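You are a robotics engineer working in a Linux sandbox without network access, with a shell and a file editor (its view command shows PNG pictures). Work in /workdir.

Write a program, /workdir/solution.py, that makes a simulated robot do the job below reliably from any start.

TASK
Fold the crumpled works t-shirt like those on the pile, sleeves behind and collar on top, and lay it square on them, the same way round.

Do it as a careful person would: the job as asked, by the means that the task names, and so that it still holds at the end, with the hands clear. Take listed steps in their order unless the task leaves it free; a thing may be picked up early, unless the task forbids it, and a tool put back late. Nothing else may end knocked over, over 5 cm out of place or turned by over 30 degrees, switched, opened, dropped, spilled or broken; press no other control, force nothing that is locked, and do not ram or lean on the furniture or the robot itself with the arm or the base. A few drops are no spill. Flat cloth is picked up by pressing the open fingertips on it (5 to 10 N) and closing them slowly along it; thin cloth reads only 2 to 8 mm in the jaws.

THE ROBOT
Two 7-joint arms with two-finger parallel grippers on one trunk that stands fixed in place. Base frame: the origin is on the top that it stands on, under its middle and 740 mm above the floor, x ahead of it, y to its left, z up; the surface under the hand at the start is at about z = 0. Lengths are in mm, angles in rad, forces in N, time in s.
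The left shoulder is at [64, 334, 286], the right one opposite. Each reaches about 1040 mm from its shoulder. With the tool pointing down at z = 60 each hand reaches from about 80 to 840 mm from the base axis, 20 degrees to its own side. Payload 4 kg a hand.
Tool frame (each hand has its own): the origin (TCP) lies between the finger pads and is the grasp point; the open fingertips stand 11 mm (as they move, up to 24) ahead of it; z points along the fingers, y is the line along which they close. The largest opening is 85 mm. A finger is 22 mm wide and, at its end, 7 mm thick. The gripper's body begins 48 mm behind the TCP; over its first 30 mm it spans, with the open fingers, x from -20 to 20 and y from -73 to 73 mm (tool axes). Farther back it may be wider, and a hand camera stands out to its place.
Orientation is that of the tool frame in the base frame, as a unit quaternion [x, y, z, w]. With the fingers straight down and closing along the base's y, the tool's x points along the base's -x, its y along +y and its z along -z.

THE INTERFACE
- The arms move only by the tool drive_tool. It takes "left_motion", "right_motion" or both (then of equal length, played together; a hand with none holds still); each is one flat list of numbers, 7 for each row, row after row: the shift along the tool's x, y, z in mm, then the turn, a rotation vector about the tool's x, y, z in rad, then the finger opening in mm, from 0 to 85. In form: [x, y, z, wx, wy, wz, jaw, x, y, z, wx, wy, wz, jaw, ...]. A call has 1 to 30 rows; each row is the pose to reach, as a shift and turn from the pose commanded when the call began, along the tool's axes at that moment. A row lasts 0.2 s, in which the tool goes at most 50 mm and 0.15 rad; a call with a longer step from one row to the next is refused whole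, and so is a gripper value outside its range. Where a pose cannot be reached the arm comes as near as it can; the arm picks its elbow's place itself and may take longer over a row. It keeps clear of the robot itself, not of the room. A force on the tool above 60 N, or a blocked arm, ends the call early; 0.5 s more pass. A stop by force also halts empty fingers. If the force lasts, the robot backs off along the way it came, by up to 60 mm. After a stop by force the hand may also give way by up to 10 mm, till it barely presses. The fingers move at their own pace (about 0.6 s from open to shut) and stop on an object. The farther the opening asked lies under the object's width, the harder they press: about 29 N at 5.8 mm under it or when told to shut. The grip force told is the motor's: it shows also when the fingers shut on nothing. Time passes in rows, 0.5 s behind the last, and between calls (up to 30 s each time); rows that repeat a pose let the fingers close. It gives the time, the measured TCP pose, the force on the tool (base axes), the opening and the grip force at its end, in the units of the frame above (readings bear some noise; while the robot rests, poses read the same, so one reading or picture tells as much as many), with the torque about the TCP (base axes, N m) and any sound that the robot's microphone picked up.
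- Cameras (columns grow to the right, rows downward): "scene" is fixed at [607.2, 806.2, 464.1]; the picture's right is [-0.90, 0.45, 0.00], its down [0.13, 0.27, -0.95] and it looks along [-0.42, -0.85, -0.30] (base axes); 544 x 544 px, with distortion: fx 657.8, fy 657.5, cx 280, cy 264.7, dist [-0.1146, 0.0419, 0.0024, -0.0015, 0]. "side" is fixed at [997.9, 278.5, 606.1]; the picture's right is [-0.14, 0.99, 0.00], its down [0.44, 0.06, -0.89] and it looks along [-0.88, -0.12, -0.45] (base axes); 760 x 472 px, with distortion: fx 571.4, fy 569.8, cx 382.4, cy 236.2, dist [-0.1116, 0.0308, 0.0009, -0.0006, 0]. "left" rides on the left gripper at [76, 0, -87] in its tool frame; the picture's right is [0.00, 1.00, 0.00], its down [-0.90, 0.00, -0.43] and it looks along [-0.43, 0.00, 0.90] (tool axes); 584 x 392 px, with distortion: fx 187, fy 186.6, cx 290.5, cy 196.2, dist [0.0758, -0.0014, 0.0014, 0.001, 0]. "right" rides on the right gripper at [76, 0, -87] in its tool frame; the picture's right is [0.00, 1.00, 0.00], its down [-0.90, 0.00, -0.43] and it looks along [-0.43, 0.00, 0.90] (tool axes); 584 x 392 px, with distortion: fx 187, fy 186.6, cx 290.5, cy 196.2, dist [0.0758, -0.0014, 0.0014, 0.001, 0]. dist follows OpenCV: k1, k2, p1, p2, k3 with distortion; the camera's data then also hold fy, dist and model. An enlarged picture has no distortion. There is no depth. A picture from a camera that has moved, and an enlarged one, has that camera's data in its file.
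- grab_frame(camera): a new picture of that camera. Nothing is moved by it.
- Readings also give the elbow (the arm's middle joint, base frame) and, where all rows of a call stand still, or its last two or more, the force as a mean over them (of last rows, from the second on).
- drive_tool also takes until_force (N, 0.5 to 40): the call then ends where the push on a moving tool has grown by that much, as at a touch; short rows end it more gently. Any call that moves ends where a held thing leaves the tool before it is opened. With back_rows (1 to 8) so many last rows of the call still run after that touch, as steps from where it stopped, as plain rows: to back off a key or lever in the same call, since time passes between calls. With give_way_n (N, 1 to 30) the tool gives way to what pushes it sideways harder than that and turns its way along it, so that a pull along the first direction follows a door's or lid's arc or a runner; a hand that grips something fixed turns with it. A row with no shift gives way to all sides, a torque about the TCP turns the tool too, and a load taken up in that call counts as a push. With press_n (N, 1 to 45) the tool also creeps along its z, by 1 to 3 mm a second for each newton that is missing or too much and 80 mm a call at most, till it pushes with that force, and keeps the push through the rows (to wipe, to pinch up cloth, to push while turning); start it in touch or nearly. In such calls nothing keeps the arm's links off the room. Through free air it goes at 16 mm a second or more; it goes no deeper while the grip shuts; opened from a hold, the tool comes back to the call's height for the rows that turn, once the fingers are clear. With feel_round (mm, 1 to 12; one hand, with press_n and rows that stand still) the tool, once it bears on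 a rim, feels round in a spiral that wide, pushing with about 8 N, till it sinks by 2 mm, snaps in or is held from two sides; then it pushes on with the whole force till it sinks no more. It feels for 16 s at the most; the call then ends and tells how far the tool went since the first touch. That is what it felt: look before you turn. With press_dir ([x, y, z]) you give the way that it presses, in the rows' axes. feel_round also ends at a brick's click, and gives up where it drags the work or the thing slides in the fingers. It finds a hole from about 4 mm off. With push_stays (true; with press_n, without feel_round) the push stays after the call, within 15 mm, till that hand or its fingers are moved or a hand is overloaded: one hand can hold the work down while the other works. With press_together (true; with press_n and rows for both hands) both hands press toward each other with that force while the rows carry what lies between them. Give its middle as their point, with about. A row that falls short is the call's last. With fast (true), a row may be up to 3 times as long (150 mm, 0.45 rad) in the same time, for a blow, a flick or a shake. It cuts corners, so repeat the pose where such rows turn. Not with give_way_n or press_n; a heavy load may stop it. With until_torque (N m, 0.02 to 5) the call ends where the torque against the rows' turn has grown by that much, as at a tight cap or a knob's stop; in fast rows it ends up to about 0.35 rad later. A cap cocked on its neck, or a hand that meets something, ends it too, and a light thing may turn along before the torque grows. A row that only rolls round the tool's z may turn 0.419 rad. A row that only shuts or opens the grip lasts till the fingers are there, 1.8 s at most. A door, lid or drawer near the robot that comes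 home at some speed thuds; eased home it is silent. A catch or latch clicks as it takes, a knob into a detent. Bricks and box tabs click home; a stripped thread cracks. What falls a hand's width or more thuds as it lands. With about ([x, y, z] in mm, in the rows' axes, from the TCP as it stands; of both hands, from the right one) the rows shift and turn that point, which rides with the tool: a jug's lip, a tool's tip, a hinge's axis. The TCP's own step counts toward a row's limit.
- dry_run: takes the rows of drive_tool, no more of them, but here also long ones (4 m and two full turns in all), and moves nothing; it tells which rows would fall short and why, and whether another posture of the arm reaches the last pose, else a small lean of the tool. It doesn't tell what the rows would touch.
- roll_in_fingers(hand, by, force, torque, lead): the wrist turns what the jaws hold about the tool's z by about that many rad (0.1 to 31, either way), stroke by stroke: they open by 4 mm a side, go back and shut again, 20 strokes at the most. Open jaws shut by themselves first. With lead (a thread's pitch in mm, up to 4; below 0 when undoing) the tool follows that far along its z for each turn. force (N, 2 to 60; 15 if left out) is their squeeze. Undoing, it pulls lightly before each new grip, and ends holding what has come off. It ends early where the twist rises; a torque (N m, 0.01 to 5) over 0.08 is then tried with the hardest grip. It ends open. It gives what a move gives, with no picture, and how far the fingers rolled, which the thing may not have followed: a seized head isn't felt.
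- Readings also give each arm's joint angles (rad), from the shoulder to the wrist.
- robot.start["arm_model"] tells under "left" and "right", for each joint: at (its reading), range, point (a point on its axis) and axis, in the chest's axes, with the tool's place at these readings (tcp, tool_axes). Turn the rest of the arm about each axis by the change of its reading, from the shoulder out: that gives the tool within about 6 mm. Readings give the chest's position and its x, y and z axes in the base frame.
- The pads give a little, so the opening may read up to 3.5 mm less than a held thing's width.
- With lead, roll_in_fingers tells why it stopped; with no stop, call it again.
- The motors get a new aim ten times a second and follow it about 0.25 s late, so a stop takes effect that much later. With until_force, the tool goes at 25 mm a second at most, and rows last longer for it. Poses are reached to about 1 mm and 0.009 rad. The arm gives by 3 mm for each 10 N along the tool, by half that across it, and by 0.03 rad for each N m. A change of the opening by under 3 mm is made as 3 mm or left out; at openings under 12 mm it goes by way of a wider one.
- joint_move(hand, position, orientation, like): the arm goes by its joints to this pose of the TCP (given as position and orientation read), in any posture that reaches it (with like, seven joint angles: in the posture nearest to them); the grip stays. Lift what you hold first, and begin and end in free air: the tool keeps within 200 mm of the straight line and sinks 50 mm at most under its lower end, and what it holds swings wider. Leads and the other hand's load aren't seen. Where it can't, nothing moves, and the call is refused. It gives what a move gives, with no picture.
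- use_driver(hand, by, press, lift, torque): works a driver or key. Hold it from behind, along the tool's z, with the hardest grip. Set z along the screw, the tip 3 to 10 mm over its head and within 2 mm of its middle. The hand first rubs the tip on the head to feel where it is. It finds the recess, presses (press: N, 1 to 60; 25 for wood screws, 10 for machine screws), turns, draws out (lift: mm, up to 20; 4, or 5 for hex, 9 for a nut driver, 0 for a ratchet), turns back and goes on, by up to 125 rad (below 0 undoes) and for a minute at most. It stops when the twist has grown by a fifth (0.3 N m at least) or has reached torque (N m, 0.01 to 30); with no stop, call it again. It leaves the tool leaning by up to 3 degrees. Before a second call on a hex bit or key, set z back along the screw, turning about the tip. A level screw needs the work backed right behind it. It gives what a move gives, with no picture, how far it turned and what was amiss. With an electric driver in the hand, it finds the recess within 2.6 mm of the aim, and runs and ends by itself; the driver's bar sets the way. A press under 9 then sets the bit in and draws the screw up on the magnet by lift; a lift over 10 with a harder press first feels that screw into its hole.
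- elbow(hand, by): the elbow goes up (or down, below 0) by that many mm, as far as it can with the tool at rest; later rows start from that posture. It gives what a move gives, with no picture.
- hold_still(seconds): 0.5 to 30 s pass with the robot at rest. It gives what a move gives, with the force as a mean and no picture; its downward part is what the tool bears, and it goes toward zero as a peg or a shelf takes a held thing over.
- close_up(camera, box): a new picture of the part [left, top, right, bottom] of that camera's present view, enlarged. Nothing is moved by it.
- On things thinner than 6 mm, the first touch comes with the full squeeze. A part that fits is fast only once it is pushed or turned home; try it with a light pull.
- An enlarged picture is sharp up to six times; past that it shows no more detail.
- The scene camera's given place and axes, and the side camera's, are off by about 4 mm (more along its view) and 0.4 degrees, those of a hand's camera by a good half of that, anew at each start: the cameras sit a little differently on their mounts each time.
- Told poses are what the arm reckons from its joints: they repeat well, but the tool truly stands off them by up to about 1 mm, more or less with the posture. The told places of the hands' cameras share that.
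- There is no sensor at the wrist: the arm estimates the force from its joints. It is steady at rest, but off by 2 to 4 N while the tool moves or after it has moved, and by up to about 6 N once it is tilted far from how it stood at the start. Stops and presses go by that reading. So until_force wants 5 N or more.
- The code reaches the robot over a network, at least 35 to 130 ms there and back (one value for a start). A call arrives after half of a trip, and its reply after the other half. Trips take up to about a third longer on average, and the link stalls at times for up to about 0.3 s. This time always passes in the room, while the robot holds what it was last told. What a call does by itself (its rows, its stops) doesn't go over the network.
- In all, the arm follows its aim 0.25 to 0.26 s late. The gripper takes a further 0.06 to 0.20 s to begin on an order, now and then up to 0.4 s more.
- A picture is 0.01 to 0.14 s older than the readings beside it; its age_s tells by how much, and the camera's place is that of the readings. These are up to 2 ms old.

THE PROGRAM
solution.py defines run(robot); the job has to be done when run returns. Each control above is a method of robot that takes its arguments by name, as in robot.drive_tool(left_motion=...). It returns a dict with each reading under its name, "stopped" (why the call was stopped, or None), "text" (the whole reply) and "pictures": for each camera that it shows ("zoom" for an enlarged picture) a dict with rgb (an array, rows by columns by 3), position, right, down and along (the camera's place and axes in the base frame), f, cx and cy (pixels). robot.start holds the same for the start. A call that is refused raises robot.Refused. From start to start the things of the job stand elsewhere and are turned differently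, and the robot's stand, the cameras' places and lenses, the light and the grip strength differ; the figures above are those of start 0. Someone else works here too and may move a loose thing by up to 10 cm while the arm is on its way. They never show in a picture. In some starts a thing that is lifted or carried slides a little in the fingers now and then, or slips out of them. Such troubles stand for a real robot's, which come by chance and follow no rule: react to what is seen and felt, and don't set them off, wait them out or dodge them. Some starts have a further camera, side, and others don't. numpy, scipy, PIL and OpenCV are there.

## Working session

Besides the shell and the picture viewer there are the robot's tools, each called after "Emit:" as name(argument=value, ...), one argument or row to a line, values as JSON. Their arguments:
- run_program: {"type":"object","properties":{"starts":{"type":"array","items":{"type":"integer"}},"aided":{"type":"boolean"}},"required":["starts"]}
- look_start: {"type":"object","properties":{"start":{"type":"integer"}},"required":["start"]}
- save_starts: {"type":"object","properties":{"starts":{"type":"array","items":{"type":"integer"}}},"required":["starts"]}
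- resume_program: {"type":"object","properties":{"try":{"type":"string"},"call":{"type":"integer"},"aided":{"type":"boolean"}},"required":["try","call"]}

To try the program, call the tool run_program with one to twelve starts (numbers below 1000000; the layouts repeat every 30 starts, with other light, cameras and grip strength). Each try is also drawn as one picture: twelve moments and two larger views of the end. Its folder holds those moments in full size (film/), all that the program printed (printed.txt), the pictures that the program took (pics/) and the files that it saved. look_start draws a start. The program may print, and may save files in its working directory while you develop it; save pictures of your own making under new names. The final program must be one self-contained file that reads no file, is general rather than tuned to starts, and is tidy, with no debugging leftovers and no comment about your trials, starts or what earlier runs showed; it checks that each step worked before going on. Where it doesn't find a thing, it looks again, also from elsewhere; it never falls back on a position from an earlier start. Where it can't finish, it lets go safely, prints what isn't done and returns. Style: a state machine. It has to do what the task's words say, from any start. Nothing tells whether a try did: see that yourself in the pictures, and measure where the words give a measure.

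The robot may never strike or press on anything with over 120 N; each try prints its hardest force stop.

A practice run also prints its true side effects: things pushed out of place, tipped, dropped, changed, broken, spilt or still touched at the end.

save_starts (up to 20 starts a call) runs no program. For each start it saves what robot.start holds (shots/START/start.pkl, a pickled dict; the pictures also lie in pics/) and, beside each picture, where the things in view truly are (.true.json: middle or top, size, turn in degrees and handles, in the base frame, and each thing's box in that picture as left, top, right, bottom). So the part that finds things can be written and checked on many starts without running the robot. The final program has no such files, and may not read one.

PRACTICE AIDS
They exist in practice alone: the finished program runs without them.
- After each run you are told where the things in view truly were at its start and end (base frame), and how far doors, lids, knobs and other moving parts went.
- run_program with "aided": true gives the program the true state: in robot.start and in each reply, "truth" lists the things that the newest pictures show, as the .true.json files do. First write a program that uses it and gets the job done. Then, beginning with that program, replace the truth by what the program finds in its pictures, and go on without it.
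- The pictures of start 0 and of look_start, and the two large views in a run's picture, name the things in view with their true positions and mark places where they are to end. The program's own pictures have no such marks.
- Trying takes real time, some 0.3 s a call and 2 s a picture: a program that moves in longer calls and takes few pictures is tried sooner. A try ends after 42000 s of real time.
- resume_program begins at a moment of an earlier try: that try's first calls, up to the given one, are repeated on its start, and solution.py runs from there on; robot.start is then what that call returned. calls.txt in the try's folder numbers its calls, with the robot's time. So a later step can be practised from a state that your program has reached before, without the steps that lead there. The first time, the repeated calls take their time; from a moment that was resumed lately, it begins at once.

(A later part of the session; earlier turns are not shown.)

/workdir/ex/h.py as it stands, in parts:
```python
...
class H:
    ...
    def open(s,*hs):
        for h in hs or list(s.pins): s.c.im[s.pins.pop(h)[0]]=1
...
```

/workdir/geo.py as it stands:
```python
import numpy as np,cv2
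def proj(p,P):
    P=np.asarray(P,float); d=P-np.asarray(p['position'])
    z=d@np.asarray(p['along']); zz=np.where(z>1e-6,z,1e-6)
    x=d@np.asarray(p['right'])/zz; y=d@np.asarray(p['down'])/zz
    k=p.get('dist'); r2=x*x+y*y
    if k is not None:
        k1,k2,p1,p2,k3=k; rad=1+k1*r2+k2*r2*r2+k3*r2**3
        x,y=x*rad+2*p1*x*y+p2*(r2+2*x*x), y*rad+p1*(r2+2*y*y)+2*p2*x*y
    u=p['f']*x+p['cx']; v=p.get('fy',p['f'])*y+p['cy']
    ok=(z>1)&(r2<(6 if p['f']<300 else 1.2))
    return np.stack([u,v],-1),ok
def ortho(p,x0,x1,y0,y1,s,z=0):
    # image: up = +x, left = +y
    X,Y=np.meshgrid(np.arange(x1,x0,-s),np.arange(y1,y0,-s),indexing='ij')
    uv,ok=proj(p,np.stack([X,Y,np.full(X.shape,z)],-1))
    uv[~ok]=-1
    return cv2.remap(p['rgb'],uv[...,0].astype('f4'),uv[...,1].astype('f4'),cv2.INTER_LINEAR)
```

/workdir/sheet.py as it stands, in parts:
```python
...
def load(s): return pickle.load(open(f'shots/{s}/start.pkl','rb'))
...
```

View /workdir/v/a.png

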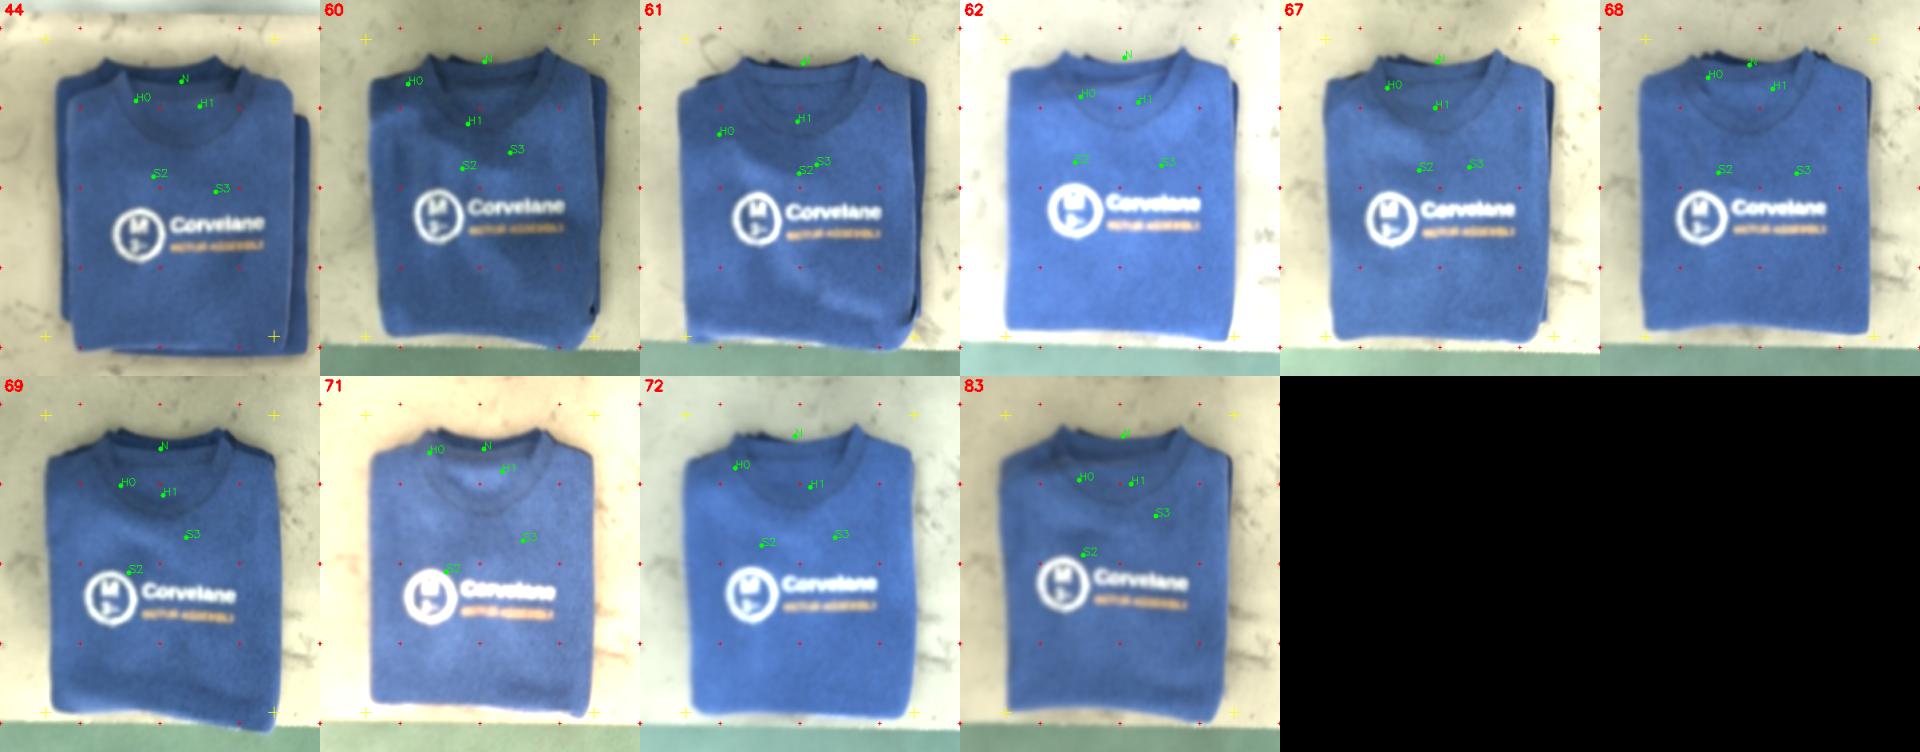

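```bash
cd /workdir && cat pks.py; cat fin.py; cat hf.py
```

```text
import sys; from an import *
run=sys.argv[1]; ims=[]
for d in sorted(glob.glob(f'runs/{run}_start*'),key=lambda d:int(d.split('start')[1])):
    s=int(d.split('start')[1]); ev=parse(run,s); i=[k for k,e in enumerate(ev) if e['state']=='inspect' and e['cam'] in HANDS]
    if not i: continue
    v=re.search(r'VARIANT(.*)',open(d+'/log.txt').read())
    ims.append(ortho(ev[i[-1]],pilesite(ev,i[-1]),(-200,200),(-235,235),55.,1.0,f"{s} {v.group(1) if v else ''}"))
mont(ims,cols=4 if len(ims)<9 else 6,w=400 if len(ims)<9 else 320,h=470 if len(ims)<9 else 376)
import sys; from an import *
def fin(run,s):
    L=[l for l in open(f'runs/{run}_start{s}/log.txt') if l.startswith('  TRUTH')]
    if not L: return
    T=ast.literal_eval(L[-1].strip()[6:]); p=T['p']; site=Site(vec(*p['centre']),np.radians(p['yaw'])); f=lambda q:np.round([*site.of(vec(*q)),q[2]]).astype(int).tolist()
    print(s,'centre',f(T['s']['centre']),'corners',[f(q) for q in T['s']['corners']],'own',[f(q) for q in T['s']['own_corners']],'neck',f(T['s']['neck']),'top',T['s']['top_z'])
if __name__=='__main__':
    for s in sys.argv[2:]: fin(sys.argv[1],int(s))
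import sys; from an import *
run=sys.argv[1]; ims=[]; ims2=[]
for d in sorted(glob.glob(f'runs/{run}_start*'),key=lambda d:int(d.split('start')[1])):
    s=int(d.split('start')[1]); ev=parse(run,s); i=[k for k,e in enumerate(ev) if e['state']=='fold_sides' and e['cam'] in HANDS]
    if not i: continue
    site=pilesite(ev,i[-1]); f=lambda q:np.round([*site.of(vec(*q))]).astype(int).tolist()
    L=open(d+'/log.txt').read(); pl=[l for l in L.split('\n') if l.startswith('  pinch({')]
    N=nums(pl[-1]); M=nums(pl[-2]); j=[k for k,e in enumerate(ev) if e['state']=='fold_across' and e['cam'] in HANDS]
    e=ev[i[-1]]; e2=ev[j[-1]]
    print(s,'T-lay H',[f(q) for q in e2['tr']['C'][:2]],'N',f(e2['tr']['neck']),'M',f(M[:3]),f(M[7:10]),'| half: H',[f(q) for q in e['tr']['C'][:2]],'S',[f(q) for q in e['tr']['C'][2:]],'neck',f(e['tr']['neck']),'pinch',f(N[:3]),f(N[7:10]))
    im=ortho(e,site,(-500,280),(-260,240),20.,1.3,f"{s}")
    for p in (N[:3],N[7:10]): u,v=site.of(p); cv2.circle(im,(int((u+500)/1.3),int((240-v)/1.3)),9,(0,255,255),1)
    ims.append(im)
    im=ortho(e2,site,(-400,400),(-260,480),25.,1.6,f"{s}",more=[ev[j[-2]]])
    for p in (M[:3],M[7:10]): u,v=site.of(p); cv2.circle(im,(int((u+400)/1.6),int((480-v)/1.6)),9,(0,255,255),1)
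    ims2.append(im)
mont(ims,cols=3,w=600,h=385); mont(ims2,out='v/b.png',cols=4,w=480,h=444)
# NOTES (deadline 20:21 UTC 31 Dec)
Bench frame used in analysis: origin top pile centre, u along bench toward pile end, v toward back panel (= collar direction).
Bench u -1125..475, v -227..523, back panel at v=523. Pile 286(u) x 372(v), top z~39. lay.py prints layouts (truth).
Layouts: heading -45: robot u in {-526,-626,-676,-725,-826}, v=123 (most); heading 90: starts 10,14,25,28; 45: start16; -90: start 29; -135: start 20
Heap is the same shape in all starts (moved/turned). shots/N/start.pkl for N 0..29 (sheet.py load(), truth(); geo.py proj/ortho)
Sim is VERY slow: ~40-80 s real per sim s while cloth moves (2 s per sim s when it sleeps). run_program blocks. grab_frame reply has no readings.
drive_tool keeps posture (elbow may drift to the mast and rows fall short) -> use joint_move(like=) for posture.
Fold idea: get shoulders -> drape in half (face up, lower half under) -> pinch both ends of side fold line x=143 -> lift -> drape on pile (far flap under).
```

```bash
cd /workdir && cat lg.sh; sed -n 1,45p runs/014_start67/log.txt | cut -c1-230; grep -B3 -A2 REFUSED runs/014_start62/log.txt | cut -c1-250
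```

```text
#!/bin/bash
# lg.sh RUN START FROM TO
sed -n "/== $3/,/== $4/p" runs/$1_start$2/log.txt | sed 's/ real=[0-9]*//; s/\.0\([],]\)/\1/g; s/ span=.*//; s/, /,/g' | grep -v "STOP stopped in row .* hand): the force on the tool changed\|TRUTH\| pic \|outmost" | ${Q:-cat} | cut -c1-${W:-200}
== survey t=0.0 span=None drop=None at=None holding=[] pile=None
   #1 drive 5  t=1.8 real=5 | l [420, 188, 500] w85.2 F[0, 0, -1] q[-0.2, 0.2, -0.7, 1.0, 0.2, 1.9, 2.6] | r [440, -131, 500] w85.2 F[0, 0, -2] q[0.1, 0.3, -0.6, 0.9, 0.2, 1.9, 2.5]
   #2 pic scene [[180.0, 42.0, 55.0], [185.0, -48.0, 1.0], [172.0, 19.0, 1.0], [315.0, 14.0, 1.0]] [228.0, 26.0, 4.0] 0.13 133.0 [530.0, 356.0, 29.0] 46.0
   #3 pic side [[180.0, 42.0, 55.0], [185.0, -48.0, 1.0], [172.0, 19.0, 1.0], [315.0, 14.0, 1.0]] [228.0, 26.0, 4.0] 0.13 133.0 [530.0, 356.0, 29.0] 46.0
   #4 joint 0 {'hand': 'left'} t=10.4 real=31 | l [414, 220, 540] w85.2 F[-1, -1, 0] q[0.1, 0.0, -0.2, 1.1, 0.0, 1.8, 0.0]
   #5 pic left [[180.0, 42.0, 55.0], [185.0, -48.0, 1.0], [172.0, 19.0, 1.0], [315.0, 14.0, 1.0]] [228.0, 26.0, 4.0] 0.13 133.0 [530.0, 356.0, 29.0] 46.0
   #6 joint 0 {'hand': 'left'} t=12.8 real=39 | l [385, 508, 540] w85.2 F[0, -1, 1] q[-0.3, -0.0, 0.2, 1.1, -0.0, 1.8, 0.0]
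   #7 pic left [[180.0, 42.0, 55.0], [185.0, -48.0, 1.0], [172.0, 19.0, 1.0], [315.0, 14.0, 1.0]] [228.0, 26.0, 4.0] 0.13 133.0 [530.0, 356.0, 29.0] 46.0
   #8 joint 0 {'hand': 'right'} t=20.9 real=60 | r [414, -221, 540] w85.2 F[1, 0, -2] q[0.0, -0.0, -0.3, 1.1, 0.0, 1.8, 0.0]
   #9 pic right [[180.0, 42.0, 55.0], [185.0, -48.0, 1.0], [172.0, 19.0, 1.0], [315.0, 14.0, 1.0]] [228.0, 26.0, 4.0] 0.13 133.0 [530.0, 356.0, 29.0] 46.0
   #10 joint 0 {'hand': 'right'} t=24.0 real=71 | r [384, -508, 540] w85.2 F[2, 0, -1] q[-0.4, -0.0, 0.1, 1.1, -0.0, 1.8, 0.0]
   #11 pic right [[180.0, 42.0, 55.0], [185.0, -48.0, 1.0], [172.0, 19.0, 1.0], [315.0, 14.0, 1.0]] [228.0, 26.0, 4.0] 0.13 133.0 [530.0, 356.0, 29.0] 46.0
   #12 drive 6  t=26.1 real=79 | l [522, 332, 419] w85.2 F[1, 0, 0] q[0.0, 0.4, 0.0, 0.9, -0.0, 1.8, -0.8]
   #13 pic left [[180.0, 42.0, 55.0], [185.0, -48.0, 1.0], [172.0, 19.0, 1.0], [315.0, 14.0, 1.0]] [228.0, 26.0, 4.0] 0.13 133.0 [530.0, 356.0, 29.0] 46.0
  refit(View, True) -> Pile([534.72 357.16],46.0,281x361,38)
   #14 drive 17  t=30.6 real=93 | l [534, 358, 100] w0.0 F[0, 0, 0] q[-0.2, 0.6, -0.2, 1.7, 0.2, 0.9, 0.7]
   #15 drive 5 {'until_force': 6} t=34.2 real=106 | l [536, 357, 37] w0.0 F[1, 0, 3] q[-0.2, 0.7, -0.2, 1.7, 0.2, 0.7, 0.7]
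      STOP stopped in row 5 (left hand): the force on the tool changed by as much as was asked; the commanded pose now lies on the row's line, as far along as the tool got
   #16 drive 6  t=36.0 real=114 | l [534, 357, 300] w85.2 F[1, 1, 0] q[-0.2, 0.4, -0.2, 1.3, 0.1, 1.4, 0.7]
   #17 drive 12  t=39.0 real=121 | l [517, 338, 419] w85.2 F[0, 1, -2] q[0.0, 0.4, 0.1, 1.0, -0.0, 1.8, -0.8]
   #18 pic left [[180.0, 42.0, 55.0], [185.0, -48.0, 1.0], [172.0, 19.0, 1.0], [315.0, 14.0, 1.0]] [228.0, 26.0, 4.0] 0.13 133.0 [530.0, 356.0, 29.0] 46.0
  refit(View, False) -> Pile([534.5  357.65],46.0,282x363,37)
  plan() -> True
   #19 joint 0 {'hand': 'left'} t=43.6 real=137 | l [426, 464, 520] w85.2 F[0, 0, 0] q[-0.3, 0.1, 0.0, 1.0, -0.0, 1.8, 0.4]
   #20 joint 0 {'hand': 'right'} t=45.4 real=142 | r [427, -464, 520] w85.2 F[-1, -2, 1] q[-0.3, 0.1, 0.1, 1.0, -0.0, 1.8, 0.4]
== pick_up t=45.4 span=None drop=None at=None holding=[] pile=Pile([534.5  357.65],46.0,282x363,37)
  best_spot(<lambda>) -> ([230.   0.   0.], [1. 0. 0.])
   #21 drive 18  t=49.9 real=155 | l [427, 464, 330] w85.2 F[1, 0, 0] q[-0.3, 0.2, 0.0, 1.5, -0.0, 1.5, 0.4] | r [246, -17, 440] w85.2 F[-2, -1, 0] q[0.4, 0.2, -0.8, 1.2, 0.1, 1.8, 1.2]
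   #22 pic right [[180.0, 42.0, 55.0], [185.0, -48.0, 1.0], [172.0, 19.0, 1.0], [315.0, 14.0, 1.0]] [228.0, 26.0, 4.0] 0.13 133.0 [530.0, 356.0, 29.0] 46.0
   #23 pic left [[180.0, 42.0, 55.0], [185.0, -48.0, 1.0], [172.0, 19.0, 1.0], [315.0, 14.0, 1.0]] [228.0, 26.0, 4.0] 0.13 133.0 [530.0, 356.0, 29.0] 46.0
   #24 pic scene [[180.0, 42.0, 55.0], [185.0, -48.0, 1.0], [172.0, 19.0, 1.0], [315.0, 14.0, 1.0]] [228.0, 26.0, 4.0] 0.13 133.0 [530.0, 356.0, 29.0] 46.0
   #25 pic side [[180.0, 42.0, 55.0], [185.0, -48.0, 1.0], [172.0, 19.0, 1.0], [315.0, 14.0, 1.0]] [228.0, 26.0, 4.0] 0.13 133.0 [530.0, 356.0, 29.0] 46.0
  outmost(<3103>, [0.95 0.3  0.  ]) -> ([334.  52.   0.], [-0.97 -0.24  0.  ])
  outmost(<3103>, [0.69 0.72 0.  ]) -> ([303.14  82.57   0.  ], [-0.6 -0.8  0. ])
  outmost(<3103>, [ 0.98 -0.2   0.  ]) -> ([332.57  45.14   0.  ], [-1.   -0.08  0.  ])
  outmost(<3103>, [0.26 0.96 0.  ]) -> ([252.57 130.29   0.  ], [-0.45 -0.89  0.  ])
  outmost(<3103>, [ 0.77 -0.64  0.  ]) -> ([ 240.89 -104.89    0.  ], [-0.59  0.8   0.  ])
  outmost(<3103>, [-0.42  0.91  0.  ]) -> ([153. 140.   0.], [ 0.24 -0.97  0.  ])
  outmost(<3103>, [ 0.17 -0.98  0.  ]) -> ([ 225.82 -110.91    0.  ], [-0.36  0.93  0.  ])
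  outmost(<3103>, [-0.94  0.33  0.  ]) -> ([83.11 92.89  0.  ], [ 0.85 -0.52  0.  ])
  outmost(<3103>, [-0.59 -0.81  0.  ]) -> ([ 47.56 -66.22   0.  ], [0.87 0.5  0.  ])
   #26 drive 15  t=54.0 real=172 | r [353, 57, 270] w85.2 F[2, -1, -1] q[0.7, 0.5, -0.3, 1.3, 0.1, 1.4, -0.7]
   #27 pic right [[180.0, 42.0, 55.0], [185.0, -48.0, 1.0], [172.0, 19.0, 1.0], [315.0, 14.0, 1.0]] [228.0, 26.0, 4.0] 0.13 133.0 [530.0, 356.0, 29.0] 46.0
  outmost(<12801>, [0.95 0.3  0.  ]) -> ([336.19  49.73   0.  ], [-0.98 -0.2   0.  ])
   #28 drive 7  t=56.1 real=203 | r [317, 46, 10] w45.2 F[0, -1, -1] q[0.8, 0.7, -0.2, 1.8, 0.2, 0.6, -1.0]
  best_spot(margins, <-0>) -> ([400.  10.   0.], [ 1. -0.  0.])
   #56 drive 14  t=117.3 real=3893 | l [400, 283, 567] w3.9 F[1, -2, -2] q[0.3, -0.1, 0.2, 1.0, 0.0, 1.8, -0.9] | r [399, -264, 570] w6.2 F[-1, -1, 1] q[-2.1, 0.1, -2.3, 1.0, 0.0, 1.8, -1.0]
   #57 pic side [[346.0, 196.0, 350.0], [411.0, 328.0, 472.0], [375.0, 61.0, 35.0], [394.0, -273.0, 555.0]] [419.0, -221.0, 273.0] 0.16 598.0 [535.0, 358.0, 29.0] 46.0
   REFUSED joint_move it found no way there; nothing moved
   #58 drive 1  t=119.0 real=3984 | r [400, -263, 570] w6.2 F[-1, -1, 1] q[-2.1, 0.1, -2.3, 1.0, 0.0, 1.8, -1.0]
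   #59 drive 7 {'until_force': 6} t=122.3 real=4176 | l [401, 340, 566] w3.9 F[2, -4, -2] q[0.2, -0.1, 0.3, 1.1, -0.0, 1.8, -0.7] | r [399, -321, 570] w6.2 F[-1, 2, 1] q[-2.2, 0.1, -2.2, 1.0, 0.0, 1.8, -0.8]
--
  best_spot(margins, <-0>) -> ([400.  10.   0.], [ 1. -0.  0.])
   #72 drive 14  t=149.3 real=5743 | l [403, 237, 565] w3.5 F[0, 0, 0] q[0.4, -0.0, 0.2, 1.0, 0.0, 1.8, -1.1] | r [401, -218, 569] w6.2 F[1, 0, 1] q[-2.0, -0.0, -2.2, 1.0, -0.0, 1.8, -1.0]
   #73 pic side [[417.0, -227.0, 69.0], [366.0, 214.0, 23.0], [417.0, 250.0, 569.0], [395.0, -228.0, 554.0]] [460.0, -30.0, 359.0] 0.15 592.0 [535.0, 358.0, 29.0] 46.0
   REFUSED joint_move it found no way there; nothing moved
   #74 drive 1  t=150.2 real=5782 | r [401, -218, 569] w6.2 F[0, -1, 0] q[-1.9, 0.0, -2.2, 1.0, -0.0, 1.8, -1.0]
   #75 drive 9 {'until_force': 6} t=155.5 real=6139 | l [403, 343, 564] w3.5 F[1, -4, -1] q[0.3, -0.1, 0.4, 1.0, -0.1, 1.8, -0.7] | r [400, -324, 569] w6.2 F[1, 4, 0] q[-2.0, 0.1, -2.0, 1.0, 0.0, 1.8, -0.8]
--
== fold_across t=165.8 span=652.1 drop=480.0 at=int64 holding=[] pile=Pile([536.75 357.1 ],46.5,284x361,38)
   #83 drive 9  t=168.3 real=6977 | l [620, 485, 289] w85.0 F[1, -1, 0] q[-0.0, 0.7, 0.6, 0.9, -0.4, 1.6, -0.3] | r [358, 211, 291] w85.0 F[0, -2, 1] q[-1.9, -0.9, -2.2, 0.6, -0.7, 1.8, 0.0]
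   #84 elbow 0 {'hand': 'left', 'by': 23.91058821348929} t=169.9 real=7069 | l [620, 485, 290] w85.0 F[0, -1, 0] q[-0.2, 0.7, 0.2, 0.9, -0.1, 1.6, -0.5] elbow [320.1, 388.8, 611.2] ideal [316. 400. 613.]
   REFUSED joint_move it found no way there; nothing moved
   #85 drive 1  t=170.7 real=7118 | r [357, 211, 291] w85.0 F[0, -2, 0] q[-1.9, -0.9, -2.2, 0.6, -0.7, 1.8, 0.0]
   #86 pic right [[474.0, 48.0, 2.0], [782.0, 345.0, 2.0], [578.0, 754.0, 9.0], [152.0, 315.0, 34.0]] [393.0, 441.0, 48.0] 0.67 56.0 [535.0, 358.0, 29.0] 46.0
```

```bash
cd /workdir && awk '/== lift_off/{p=1} p' runs/014_start69/log.txt | head -42 | cut -c1-260; echo; awk '/== lift_off/{p=1} p' runs/014_start71/log.txt | grep -E '^==|pic|->' | cut -c1-260
```

```text
== lift_off t=206.6 span=654.2 drop=472.5 at=int64 holding=[] pile=Pile([569.63 322.93],46.4,281x361,38)
   #107 drive 6  t=208.7 real=8434 | l [425, 464, 331] w85.1 F[-1, 0, 1] q[-0.2, 0.2, 0.2, 1.5, -0.0, 1.5, 0.4]
   #108 drive 21  t=214.2 real=8458 | r [418, 308, 249] w85.1 F[0, 0, -1] q[0.9, 1.0, -0.6, 0.5, 0.5, 1.4, 1.5]
   #109 drive 5  t=215.9 real=8502 | r [419, 308, 59] w55.2 F[1, 1, 0] q[1.0, 1.3, -0.5, 0.4, 0.5, 1.5, 1.6]
   #110 drive 6 {'press_n': 7} t=217.7 real=8641 | r [419, 309, 42] w55.7 F[-1, 0, 3] q[1.0, 1.3, -0.5, 0.4, 0.5, 1.4, 1.6]
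   #111 drive 3 {'press_n': 7} t=224.6 real=9223 | r [420, 311, 46] w7.7 F[0, 0, 6] q[1.0, 1.3, -0.5, 0.4, 0.5, 1.4, 1.6]
  pinch({right: [417.66 308.46  48.4    2.76   0.     0.     0.  ]}, 55) -> True
== take_lowest t=224.6 span=654.2 drop=472.5 at=int64 holding=['right'] pile=Pile([569.63 322.93],46.4,281x361,38)
  best_spot(<lambda>) -> ([370. 130.   0.], [1. 0. 0.])
   #112 drive 30  t=232.0 real=9588 | l [427, 464, 330] w85.1 F[-1, 1, 0] q[-0.2, 0.2, 0.2, 1.5, -0.0, 1.5, 0.4] | r [376, 135, 799] w6.4 F[2, -1, 1] q[0.8, 0.1, -0.2, 0.6, 0.1, 1.3, -1.0]
   #113 pic side [[406.0, 150.0, 751.0], [472.0, 178.0, 452.0], [431.0, 155.0, 347.0], [451.0, 178.0, 593.0]] [437.0, 157.0, 727.0] 0.08 825.0 [565.0, 320.0, 29.0] 46.0
   #114 drive 2  t=233.0 real=9618 | l [427, 464, 329] w85.1 F[-1, 1, -1] q[-0.2, 0.2, 0.2, 1.5, -0.0, 1.5, 0.4] | r [370, 130, 850] w6.4 F[1, -1, -1] q[0.8, 0.1, -0.2, 0.6, 0.1, 1.2, -1.0]
   #115 drive 7  t=235.1 real=9666 | l [465, 499, 131] w85.1 F[-1, 2, 1] q[-0.7, 1.0, 0.1, 1.1, -0.5, 1.8, 1.1]
   #116 pic left [[403.0, 143.0, 803.0], [476.0, 167.0, 505.0], [433.0, 150.0, 398.0], [452.0, 168.0, 646.0]] [435.0, 148.0, 778.0] 0.08 877.0 [565.0, 320.0, 29.0] 46.0
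Set back: no shirt hangs from the hands
== recover t=235.1 span=654.2 drop=472.5 at=int64 holding=['right'] pile=Pile([569.63 322.93],46.4,281x361,38)
   #117 drive 1  t=236.3 real=9696 | l [465, 499, 130] w50.4 F[-2, 2, 1] q[-0.7, 1.0, 0.1, 1.1, -0.5, 1.8, 1.1]
   #118 drive 3  t=238.2 real=9741 | l [464, 500, 250] w50.4 F[0, 1, 1] q[-0.7, 0.8, 0.1, 1.2, -0.5, 1.9, 1.1]
== take_lowest t=238.2 span=654.2 drop=472.5 at=int64 holding=['right'] pile=Pile([569.63 322.93],46.4,281x361,38)
  best_spot(<lambda>) -> ([370. 130.   0.], [1. 0. 0.])
   #119 drive 8  t=241.2 real=9839 | l [427, 463, 331] w85.1 F[1, 2, 0] q[-0.2, 0.2, 0.2, 1.5, -0.0, 1.5, 0.4] | r [370, 130, 850] w6.4 F[0, 0, -1] q[0.8, 0.1, -0.2, 0.6, 0.1, 1.2, -1.0]
   #120 drive 7  t=243.2 real=9906 | l [464, 499, 130] w85.1 F[-1, 1, 2] q[-0.7, 1.0, 0.1, 1.1, -0.5, 1.8, 1.1]
   #121 pic left [[402.0, 143.0, 804.0], [475.0, 166.0, 505.0], [432.0, 149.0, 399.0], [450.0, 168.0, 647.0]] [433.0, 148.0, 779.0] 0.08 877.0 [565.0, 320.0, 29.0] 46.0
Set back: no shirt hangs from the hands
== recover t=243.2 span=654.2 drop=472.5 at=int64 holding=['right'] pile=Pile([569.63 322.93],46.4,281x361,38)
   #122 drive 1  t=244.4 real=9947 | l [464, 499, 130] w50.4 F[-1, 1, 1] q[-0.7, 1.0, 0.1, 1.1, -0.5, 1.8, 1.1]
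   #123 drive 3  t=245.7 real=9992 | l [465, 499, 250] w50.4 F[0, 2, -1] q[-0.7, 0.8, 0.1, 1.2, -0.5, 1.8, 1.1]
== take_lowest t=245.7 span=654.2 drop=472.5 at=int64 holding=['right'] pile=Pile([569.63 322.93],46.4,281x361,38)
  best_spot(<lambda>) -> ([370. 130.   0.], [1. 0. 0.])
   #124 drive 7  t=247.7 real=10055 | l [427, 465, 331] w85.1 F[-1, 0, -1] q[-0.2, 0.2, 0.2, 1.5, -0.0, 1.5, 0.4] | r [369, 130, 850] w6.4 F[2, -1, 0] q[0.8, 0.1, -0.2, 0.6, 0.1, 1.2, -1.0]
   #125 drive 7  t=249.6 real=10101 | l [465, 499, 130] w85.1 F[-2, 1, 0] q[-0.7, 1.0, 0.0, 1.1, -0.5, 1.8, 1.1]
   #126 pic left [[402.0, 143.0, 804.0], [475.0, 166.0, 505.0], [432.0, 149.0, 399.0], [450.0, 168.0, 647.0]] [433.0, 148.0, 779.0] 0.08 877.0 [565.0, 320.0, 29.0] 46.0
Set back: no shirt hangs from the hands
== recover t=249.6 span=654.2 drop=472.5 at=int64 holding=['right'] pile=Pile([569.63 322.93],46.4,281x361,38)
   #127 drive 1  t=250.9 real=10134 | l [465, 498, 130] w50.4 F[-1, 2, 1] q[-0.7, 1.0, 0.0, 1.1, -0.5, 1.8, 1.1]
   #128 drive 3  t=252.0 real=10165 | l [465, 498, 250] w50.4 F[-2, 1, -1] q[-0.8, 0.8, 0.0, 1.2, -0.5, 1.8, 1.0]
== take_lowest t=252.0 span=654.2 drop=472.5 at=int64 holding=['right'] pile=Pile([569.63 322.93],46.4,281x361,38)
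  best_spot(<lambda>) -> ([370. 130.   0.], [1. 0. 0.])
   #129 drive 7  t=254.0 real=10215 | l [426, 464, 330] w85.1 F[-1, 2, -1] q[-0.3, 0.2, 0.1, 1.5, -0.0, 1.4, 0.4] | r [370, 130, 849] w6.4 F[1, 0, 0] q[0.8, 0.1, -0.2, 0.6, 0.1, 1.2, -1.0]
   #130 drive 7  t=256.1 real=10287 | l [463, 496, 129] w85.1 F[-2, 0, 0] q[-0.7, 1.0, 0.0, 1.1, -0.5, 1.8, 1.1]
   #131 pic left [[403.0, 143.0, 803.0], [475.0, 165.0, 505.0], [432.0, 149.0, 398.0], [451.0, 168.0, 646.0]] [434.0, 147.0, 778.0] 0.08 876.0 [565.0, 320.0, 29.0] 46.0
Set back: no shirt hangs from the hands

== lift_off t=220.9 span=660.9 drop=475.0 at=int64 holding=[] pile=Pile([532.08 360.24],46.0,276x358,36)
  pinch({right: [381.58 348.36  46.2    2.83   0.     0.     0.  ]}, 55) -> True
== take_lowest t=238.6 span=660.9 drop=475.0 at=int64 holding=['right'] pile=Pile([532.08 360.24],46.0,276x358,36)
  best_spot(<lambda>) -> ([370. 130.   0.], [1. 0. 0.])
   #114 pic side [[352.0, 232.0, 136.0], [357.0, 93.0, 41.0], [435.0, 86.0, 290.0], [432.0, 158.0, 534.0]] [444.0, 129.0, 665.0] 0.09 778.0 [530.0, 356.0, 29.0] 46.0
   #117 pic left [[383.0, 225.0, 228.0], [356.0, 115.0, 132.0], [448.0, 110.0, 384.0], [432.0, 157.0, 629.0]] [443.0, 129.0, 762.0] 0.08 872.0 [530.0, 356.0, 29.0] 46.0
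  hanging_length(right) -> 709.6
  best_spot(<lambda>, <-15>) -> ([350. 180.   0.], [ 0.17 -0.99  0.  ])
   #120 pic side [[336.0, 428.0, 174.0], [297.0, 317.0, 79.0], [392.0, 308.0, 327.0], [380.0, 374.0, 573.0]] [394.0, 341.0, 703.0] 0.08 812.0 [530.0, 356.0, 29.0] 46.0
   #123 pic side [[396.0, 163.0, 15.0], [355.0, 169.0, 2.0], [418.0, -220.0, -41.0], [452.0, -253.0, 200.0]] [427.0, -265.0, 333.0] 0.16 454.0 [530.0, 356.0, 29.0] 46.0
   #125 pic side [[396.0, 163.0, 15.0], [355.0, 169.0, 2.0], [410.0, -226.0, -41.0], [451.0, -254.0, 201.0]] [427.0, -265.0, 333.0] 0.16 454.0 [530.0, 356.0, 29.0] 46.0
   #126 pic left [[396.0, 163.0, 15.0], [355.0, 169.0, 2.0], [410.0, -226.0, -41.0], [451.0, -255.0, 201.0]] [427.0, -265.0, 333.0] 0.16 454.0 [530.0, 356.0, 29.0] 46.0
  outmost(<7061>, [-0.17  0.99 -0.  ]) -> ([352.46 163.38   0.  ], [ 0.16 -0.99  0.  ])
  pinch({left: [355.75 143.65   0.     1.14   0.     0.     0.  ]}, 45) -> True
  pinch_tip(left, [350. 180.   0.], [-0.17  0.99 -0.  ]) -> None
== drop_one_hold t=274.3 span=660.9 drop=475.0 at=int64 holding=['right', 'left'] pile=Pile([532.08 360.24],46.0,276x358,36)
  best_spot(<lambda>) -> ([400. 100.   0.], [1. 0. 0.])
   #131 pic side [[410.0, 157.0, 563.0], [341.0, 221.0, 161.0], [461.0, -183.0, 97.0], [489.0, -172.0, 343.0]] [454.0, -192.0, 472.0] 0.14 587.0 [530.0, 356.0, 29.0] 46.0
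== take_lowest t=279.4 span=660.9 drop=475.0 at=int64 holding=['left'] pile=Pile([532.08 360.24],46.0,276x358,36)
  best_spot(<lambda>) -> ([ 300. -150.    0.], [1. 0. 0.])
   #134 pic side [[327.0, -136.0, 840.0], [196.0, -126.0, 435.0], [182.0, -116.0, 85.0], [330.0, -130.0, 279.0]] [287.0, -222.0, 141.0] 0.07 858.0 [530.0, 356.0, 29.0] 46.0
   #136 pic right [[327.0, -135.0, 841.0], [210.0, -167.0, 433.0], [207.0, -173.0, 77.0], [341.0, -122.0, 281.0]] [250.0, -196.0, 141.0] 0.07 858.0 [530.0, 356.0, 29.0] 46.0
  hanging_length(left) -> 765.8
  best_spot(<lambda>, <15>) -> ([320.  20.   0.], [0.27 0.96 0.  ])
   #140 pic side [[430.0, 428.0, 478.0], [458.0, 472.0, 84.0], [204.0, 8.0, 1.0], [429.0, 208.0, 1.0]] [290.0, 41.0, 6.0] 0.22 509.0 [530.0, 356.0, 29.0] 46.0
   #142 pic side [[429.0, 427.0, 478.0], [398.0, 472.0, 82.0], [204.0, 8.0, 1.0], [429.0, 208.0, 1.0]] [290.0, 41.0, 6.0] 0.22 509.0 [530.0, 356.0, 29.0] 46.0
   #143 pic right [[428.0, 428.0, 478.0], [398.0, 472.0, 82.0], [204.0, 8.0, 1.0], [429.0, 208.0, 1.0]] [290.0, 41.0, 6.0] 0.22 509.0 [530.0, 356.0, 29.0] 46.0
  outmost(<12601>, [-0.27 -0.96 -0.  ]) -> ([212.01  11.16   0.  ], [0.5  0.87 0.  ])
   #145 pic side [[429.0, 427.0, 478.0], [391.0, 470.0, 82.0], [204.0, 8.0, 1.0], [429.0, 208.0, 1.0]] [290.0, 41.0, 6.0] 0.22 509.0 [530.0, 356.0, 29.0] 46.0
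  pinch({right: [222.03  28.46   0.     2.85   0.     0.     0.  ]}, 45) -> True
  pinch_tip(right, [320.  20.   0.], [-0.27 -0.96 -0.  ]) -> None
== examine t=306.9 span=660.9 drop=475.0 at=int64 holding=['left', 'right'] pile=Pile([532.08 360.24],46.0,276x358,36)
   #148 pic scene [[430.0, 427.0, 478.0], [402.0, 469.0, 81.0], [215.0, 31.0, 0.0], [429.0, 208.0, 1.0]] [285.0, 36.0, 8.0] 0.22 509.0 [530.0, 356.0, 29.0] 46.0
  best_spot(margins, <-0>) -> ([390.  10.   0.], [ 1. -0.  0.])
   #150 pic side [[392.0, 366.0, 549.0], [339.0, 125.0, 187.0], [383.0, -274.0, 533.0], [376.0, 122.0, 30.0]] [335.0, -201.0, 208.0] 0.19 574.0 [530.0, 356.0, 29.0] 46.0
  stretch(810.0) -> 789.7
   #153 pic scene [[382.0, 419.0, 558.0], [354.0, 63.0, 306.0], [401.0, -390.0, 571.0], [393.0, 98.0, 115.0]] [365.0, -242.0, 266.0] 0.13 598.0 [530.0, 356.0, 29.0] 46.0
== take_sleeve t=319.6 span=774.7 drop=450.0 at=int64 holding=['left', 'right'] pile=Pile([532.08 360.24],46.0,276x358,36)
```

```bash
cd /workdir && python3 - <<'E'
import pickle,numpy as np
s=pickle.load(open('shots/7/start.pkl','rb'))
np.set_printoptions(precision=2,suppress=True,linewidth=200)
for h in('left','right'):
    m=s['arm_model'][h]; print(h,'at',np.array(m['at'])); print(np.array(m['axis']).T); print(np.array(m['range']).T)
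E
grep -n "like" sim/mock.py | head; grep -E '^==|->|Set back|STOP|ORACLE|text|bench' runs/014_start40/log.txt | grep -v "outmost\|changed by as much" | sed 's/ span=.*//' | cut -c1-230
```

```text
left at [-0.62  0.65 -1.41  1.49  0.64  1.54  2.36]
[[ 0.   -0.58  0.49  0.55  0.71  0.7   0.  ]
 [ 0.    0.81  0.35  0.58 -0.7   0.71 -0.  ]
 [-1.    0.    0.79 -0.6  -0.03  0.   -1.  ]]
[[-3.05 -2.2  -3.05  0.03 -3.05 -2.04 -3.05]
 [ 3.05  2.2   3.05  2.53  3.05  2.04  3.05]]
right at [ 0.07  0.36 -0.6   1.46  0.2   1.38  2.47]
[[ 0.   -0.07 -0.35 -0.58 -0.77 -0.62 -0.  ]
 [ 0.    1.   -0.02  0.79 -0.61  0.78 -0.  ]
 [ 1.    0.   -0.94  0.2   0.19 -0.    1.  ]]
[[-3.05 -2.2  -3.05  0.03 -3.05 -2.04 -3.05]
 [ 3.05  2.2   3.05  2.53  3.05  2.04  3.05]]
142:    def joint_move(s,hand,position,orientation,like=None):
143:        s.enter(); R=Rot.from_quat(orientation).as_matrix(); q,e=s.solve(hand,A(position,float),R,s.q[hand] if like is None else like,True)
== survey t=0.0
  refit(View, True) -> Pile([ 128.82 -580.04],271.6,282x363,38)
  refit(View, False) -> Pile([ 129.33 -580.22],271.4,282x362,39)
  plan() -> True
== pick_up t=50.6
  best_spot(<lambda>) -> ([230.   0.   0.], [1. 0. 0.])
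  pinch({left: [ 135.44 -253.1     0.     -0.59   -0.42    0.28   -0.  ]}, 45) -> True
  pinch_tip(left, [ 125.71 -260.      0.  ], [-0.46 -0.89  0.  ]) -> None
== place_pile t=68.5
  best_spot(<lambda>) -> ([550. -20.   0.], [1. 0. 0.])
  refit(View, False) -> Pile([ 128.83 -580.23],271.4,282x361,39)
  refit(View, False) -> Pile([ 339.53 -552.77],266.9,282x355,39)
  refit(View, False) -> Pile([ 363.62 -380.49],271.4,282x355,39)
  refit(View, False) -> Pile([ 366.66 -336.4 ],271.4,282x355,39)
  push_pile(Site([ 373.8  -349.23],271.4), 24) -> True
== take_lowest t=111.9
  best_spot(<lambda>) -> ([550. -10.   0.], [1. 0. 0.])
  hanging_length(left) -> 674.5
  best_spot(<lambda>, <15>) -> ([430. 130.   0.], [-0.03  1.    0.  ])
  pinch({right: [475.98 197.87   0.    -0.8    0.     0.     0.  ]}, 45) -> True
  pinch_tip(right, [430. 130.   0.], [ 0.03 -1.   -0.  ]) -> None
== examine t=142.0
  best_spot(margins, <-0>) -> ([450. -90.   0.], [0.98 0.2  0.  ])
  stretch(810.0) -> 613.4
  ORACLE near [[493. 627. 563.  28.] [456.  14.  70. 591.]] drop [363.   7.  38.  15.] vision drop_one_hold truth drop_one_hold
== drop_one_hold t=150.4
  best_spot(<lambda>) -> ([400.   0.   0.], [1. 0. 0.])
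== take_lowest t=154.1
  best_spot(<lambda>) -> ([540.  70.   0.], [1. 0. 0.])
  hanging_length(right) -> 694.2
  best_spot(<lambda>, <-15>) -> ([390. 110.   0.], [ 0.17 -0.99  0.  ])
  pinch({left: [403.69  97.54   0.     1.11   0.     0.     0.  ]}, 45) -> True
  pinch_tip(left, [390. 110.   0.], [-0.17  0.99 -0.  ]) -> None
== examine t=181.7
  best_spot(margins, <-0>) -> ([450. -90.   0.], [0.98 0.2  0.  ])
  stretch(810.0) -> 713.3
  ORACLE near [[525. 728. 649.   4.] [461.  16.  82. 711.]] drop [337.   2.  32.   3.] vision take_sleeve truth drop_one_hold
== take_sleeve t=193.3
  best_spot(<lambda>, [-0.2 -0.1  0.   0.1  0.2]) -> ([390. 170.   0.], [1. 0. 0.])
  pinch({right: [383.22 127.91   0.    -0.12   0.     0.     0.  ]}, 45) -> True
  pinch_tip(right, [415. 170.   0.], [ 0.91 -0.41  0.  ]) -> None
== examine t=211.8
  best_spot(margins, <-0>) -> ([450. -90.   0.], [0.98 0.2  0.  ])
  stretch(810.0) -> 550.7
  ORACLE near [[558. 720. 597.   5.] [ 16. 435. 680. 548.]] drop [ -7. 442. 568.   3.] vision drop_one_hold truth drop_one_hold
== drop_one_hold t=221.8
  best_spot(<lambda>) -> ([400.   0.   0.], [1. 0. 0.])
== take_lowest t=226.4
  best_spot(<lambda>) -> ([540.  70.   0.], [1. 0. 0.])
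  hanging_length(right) -> 770.3
  best_spot(<lambda>, <-15>) -> ([390. 110.   0.], [ 0.17 -0.99  0.  ])
  pinch({left: [304.16  59.85   0.     0.86   0.     0.     0.  ]}, 45) -> True
  pinch_tip(left, [390. 110.   0.], [-0.17  0.99 -0.  ]) -> None
== examine t=254.1
  best_spot(margins, <-0>) -> ([450. -90.   0.], [0.98 0.2  0.  ])
  stretch(810.0) -> 800.0
  ORACLE near [[811. 552.  32. 661.] [ 19. 436. 799. 524.]] drop [-17. 283.  23. 428.] vision take_sleeve truth take_sleeve
== take_sleeve t=266.6
  best_spot(<lambda>, [-0.2 -0.1  0.   0.1  0.2]) -> ([400. 200.   0.], [1. 0. 0.])
  pinch({right: [437.6   92.33   0.    -0.55   0.     0.     0.  ]}, 45) -> True
  pinch_tip(right, [425. 200.   0.], [ 0.91 -0.41  0.  ]) -> None
== examine t=286.4
  best_spot(margins, <-0>) -> ([450. -90.   0.], [0.98 0.2  0.  ])
  stretch(810.0) -> 706.4
  ORACLE near [[767. 526.  33. 706.] [518. 758. 707.   7.]] drop [507. 507.  28.   1.] vision drop_one_hold truth spread
== drop_one_hold t=296.9
bench -223.0 527.0 home Pile([ 129.33 -580.22],271.4,282x362,39) station Pile([ 373.8  -349.23],271.4,282x362,39) (0, -260) (-220, -215) ('left', 'right')
```

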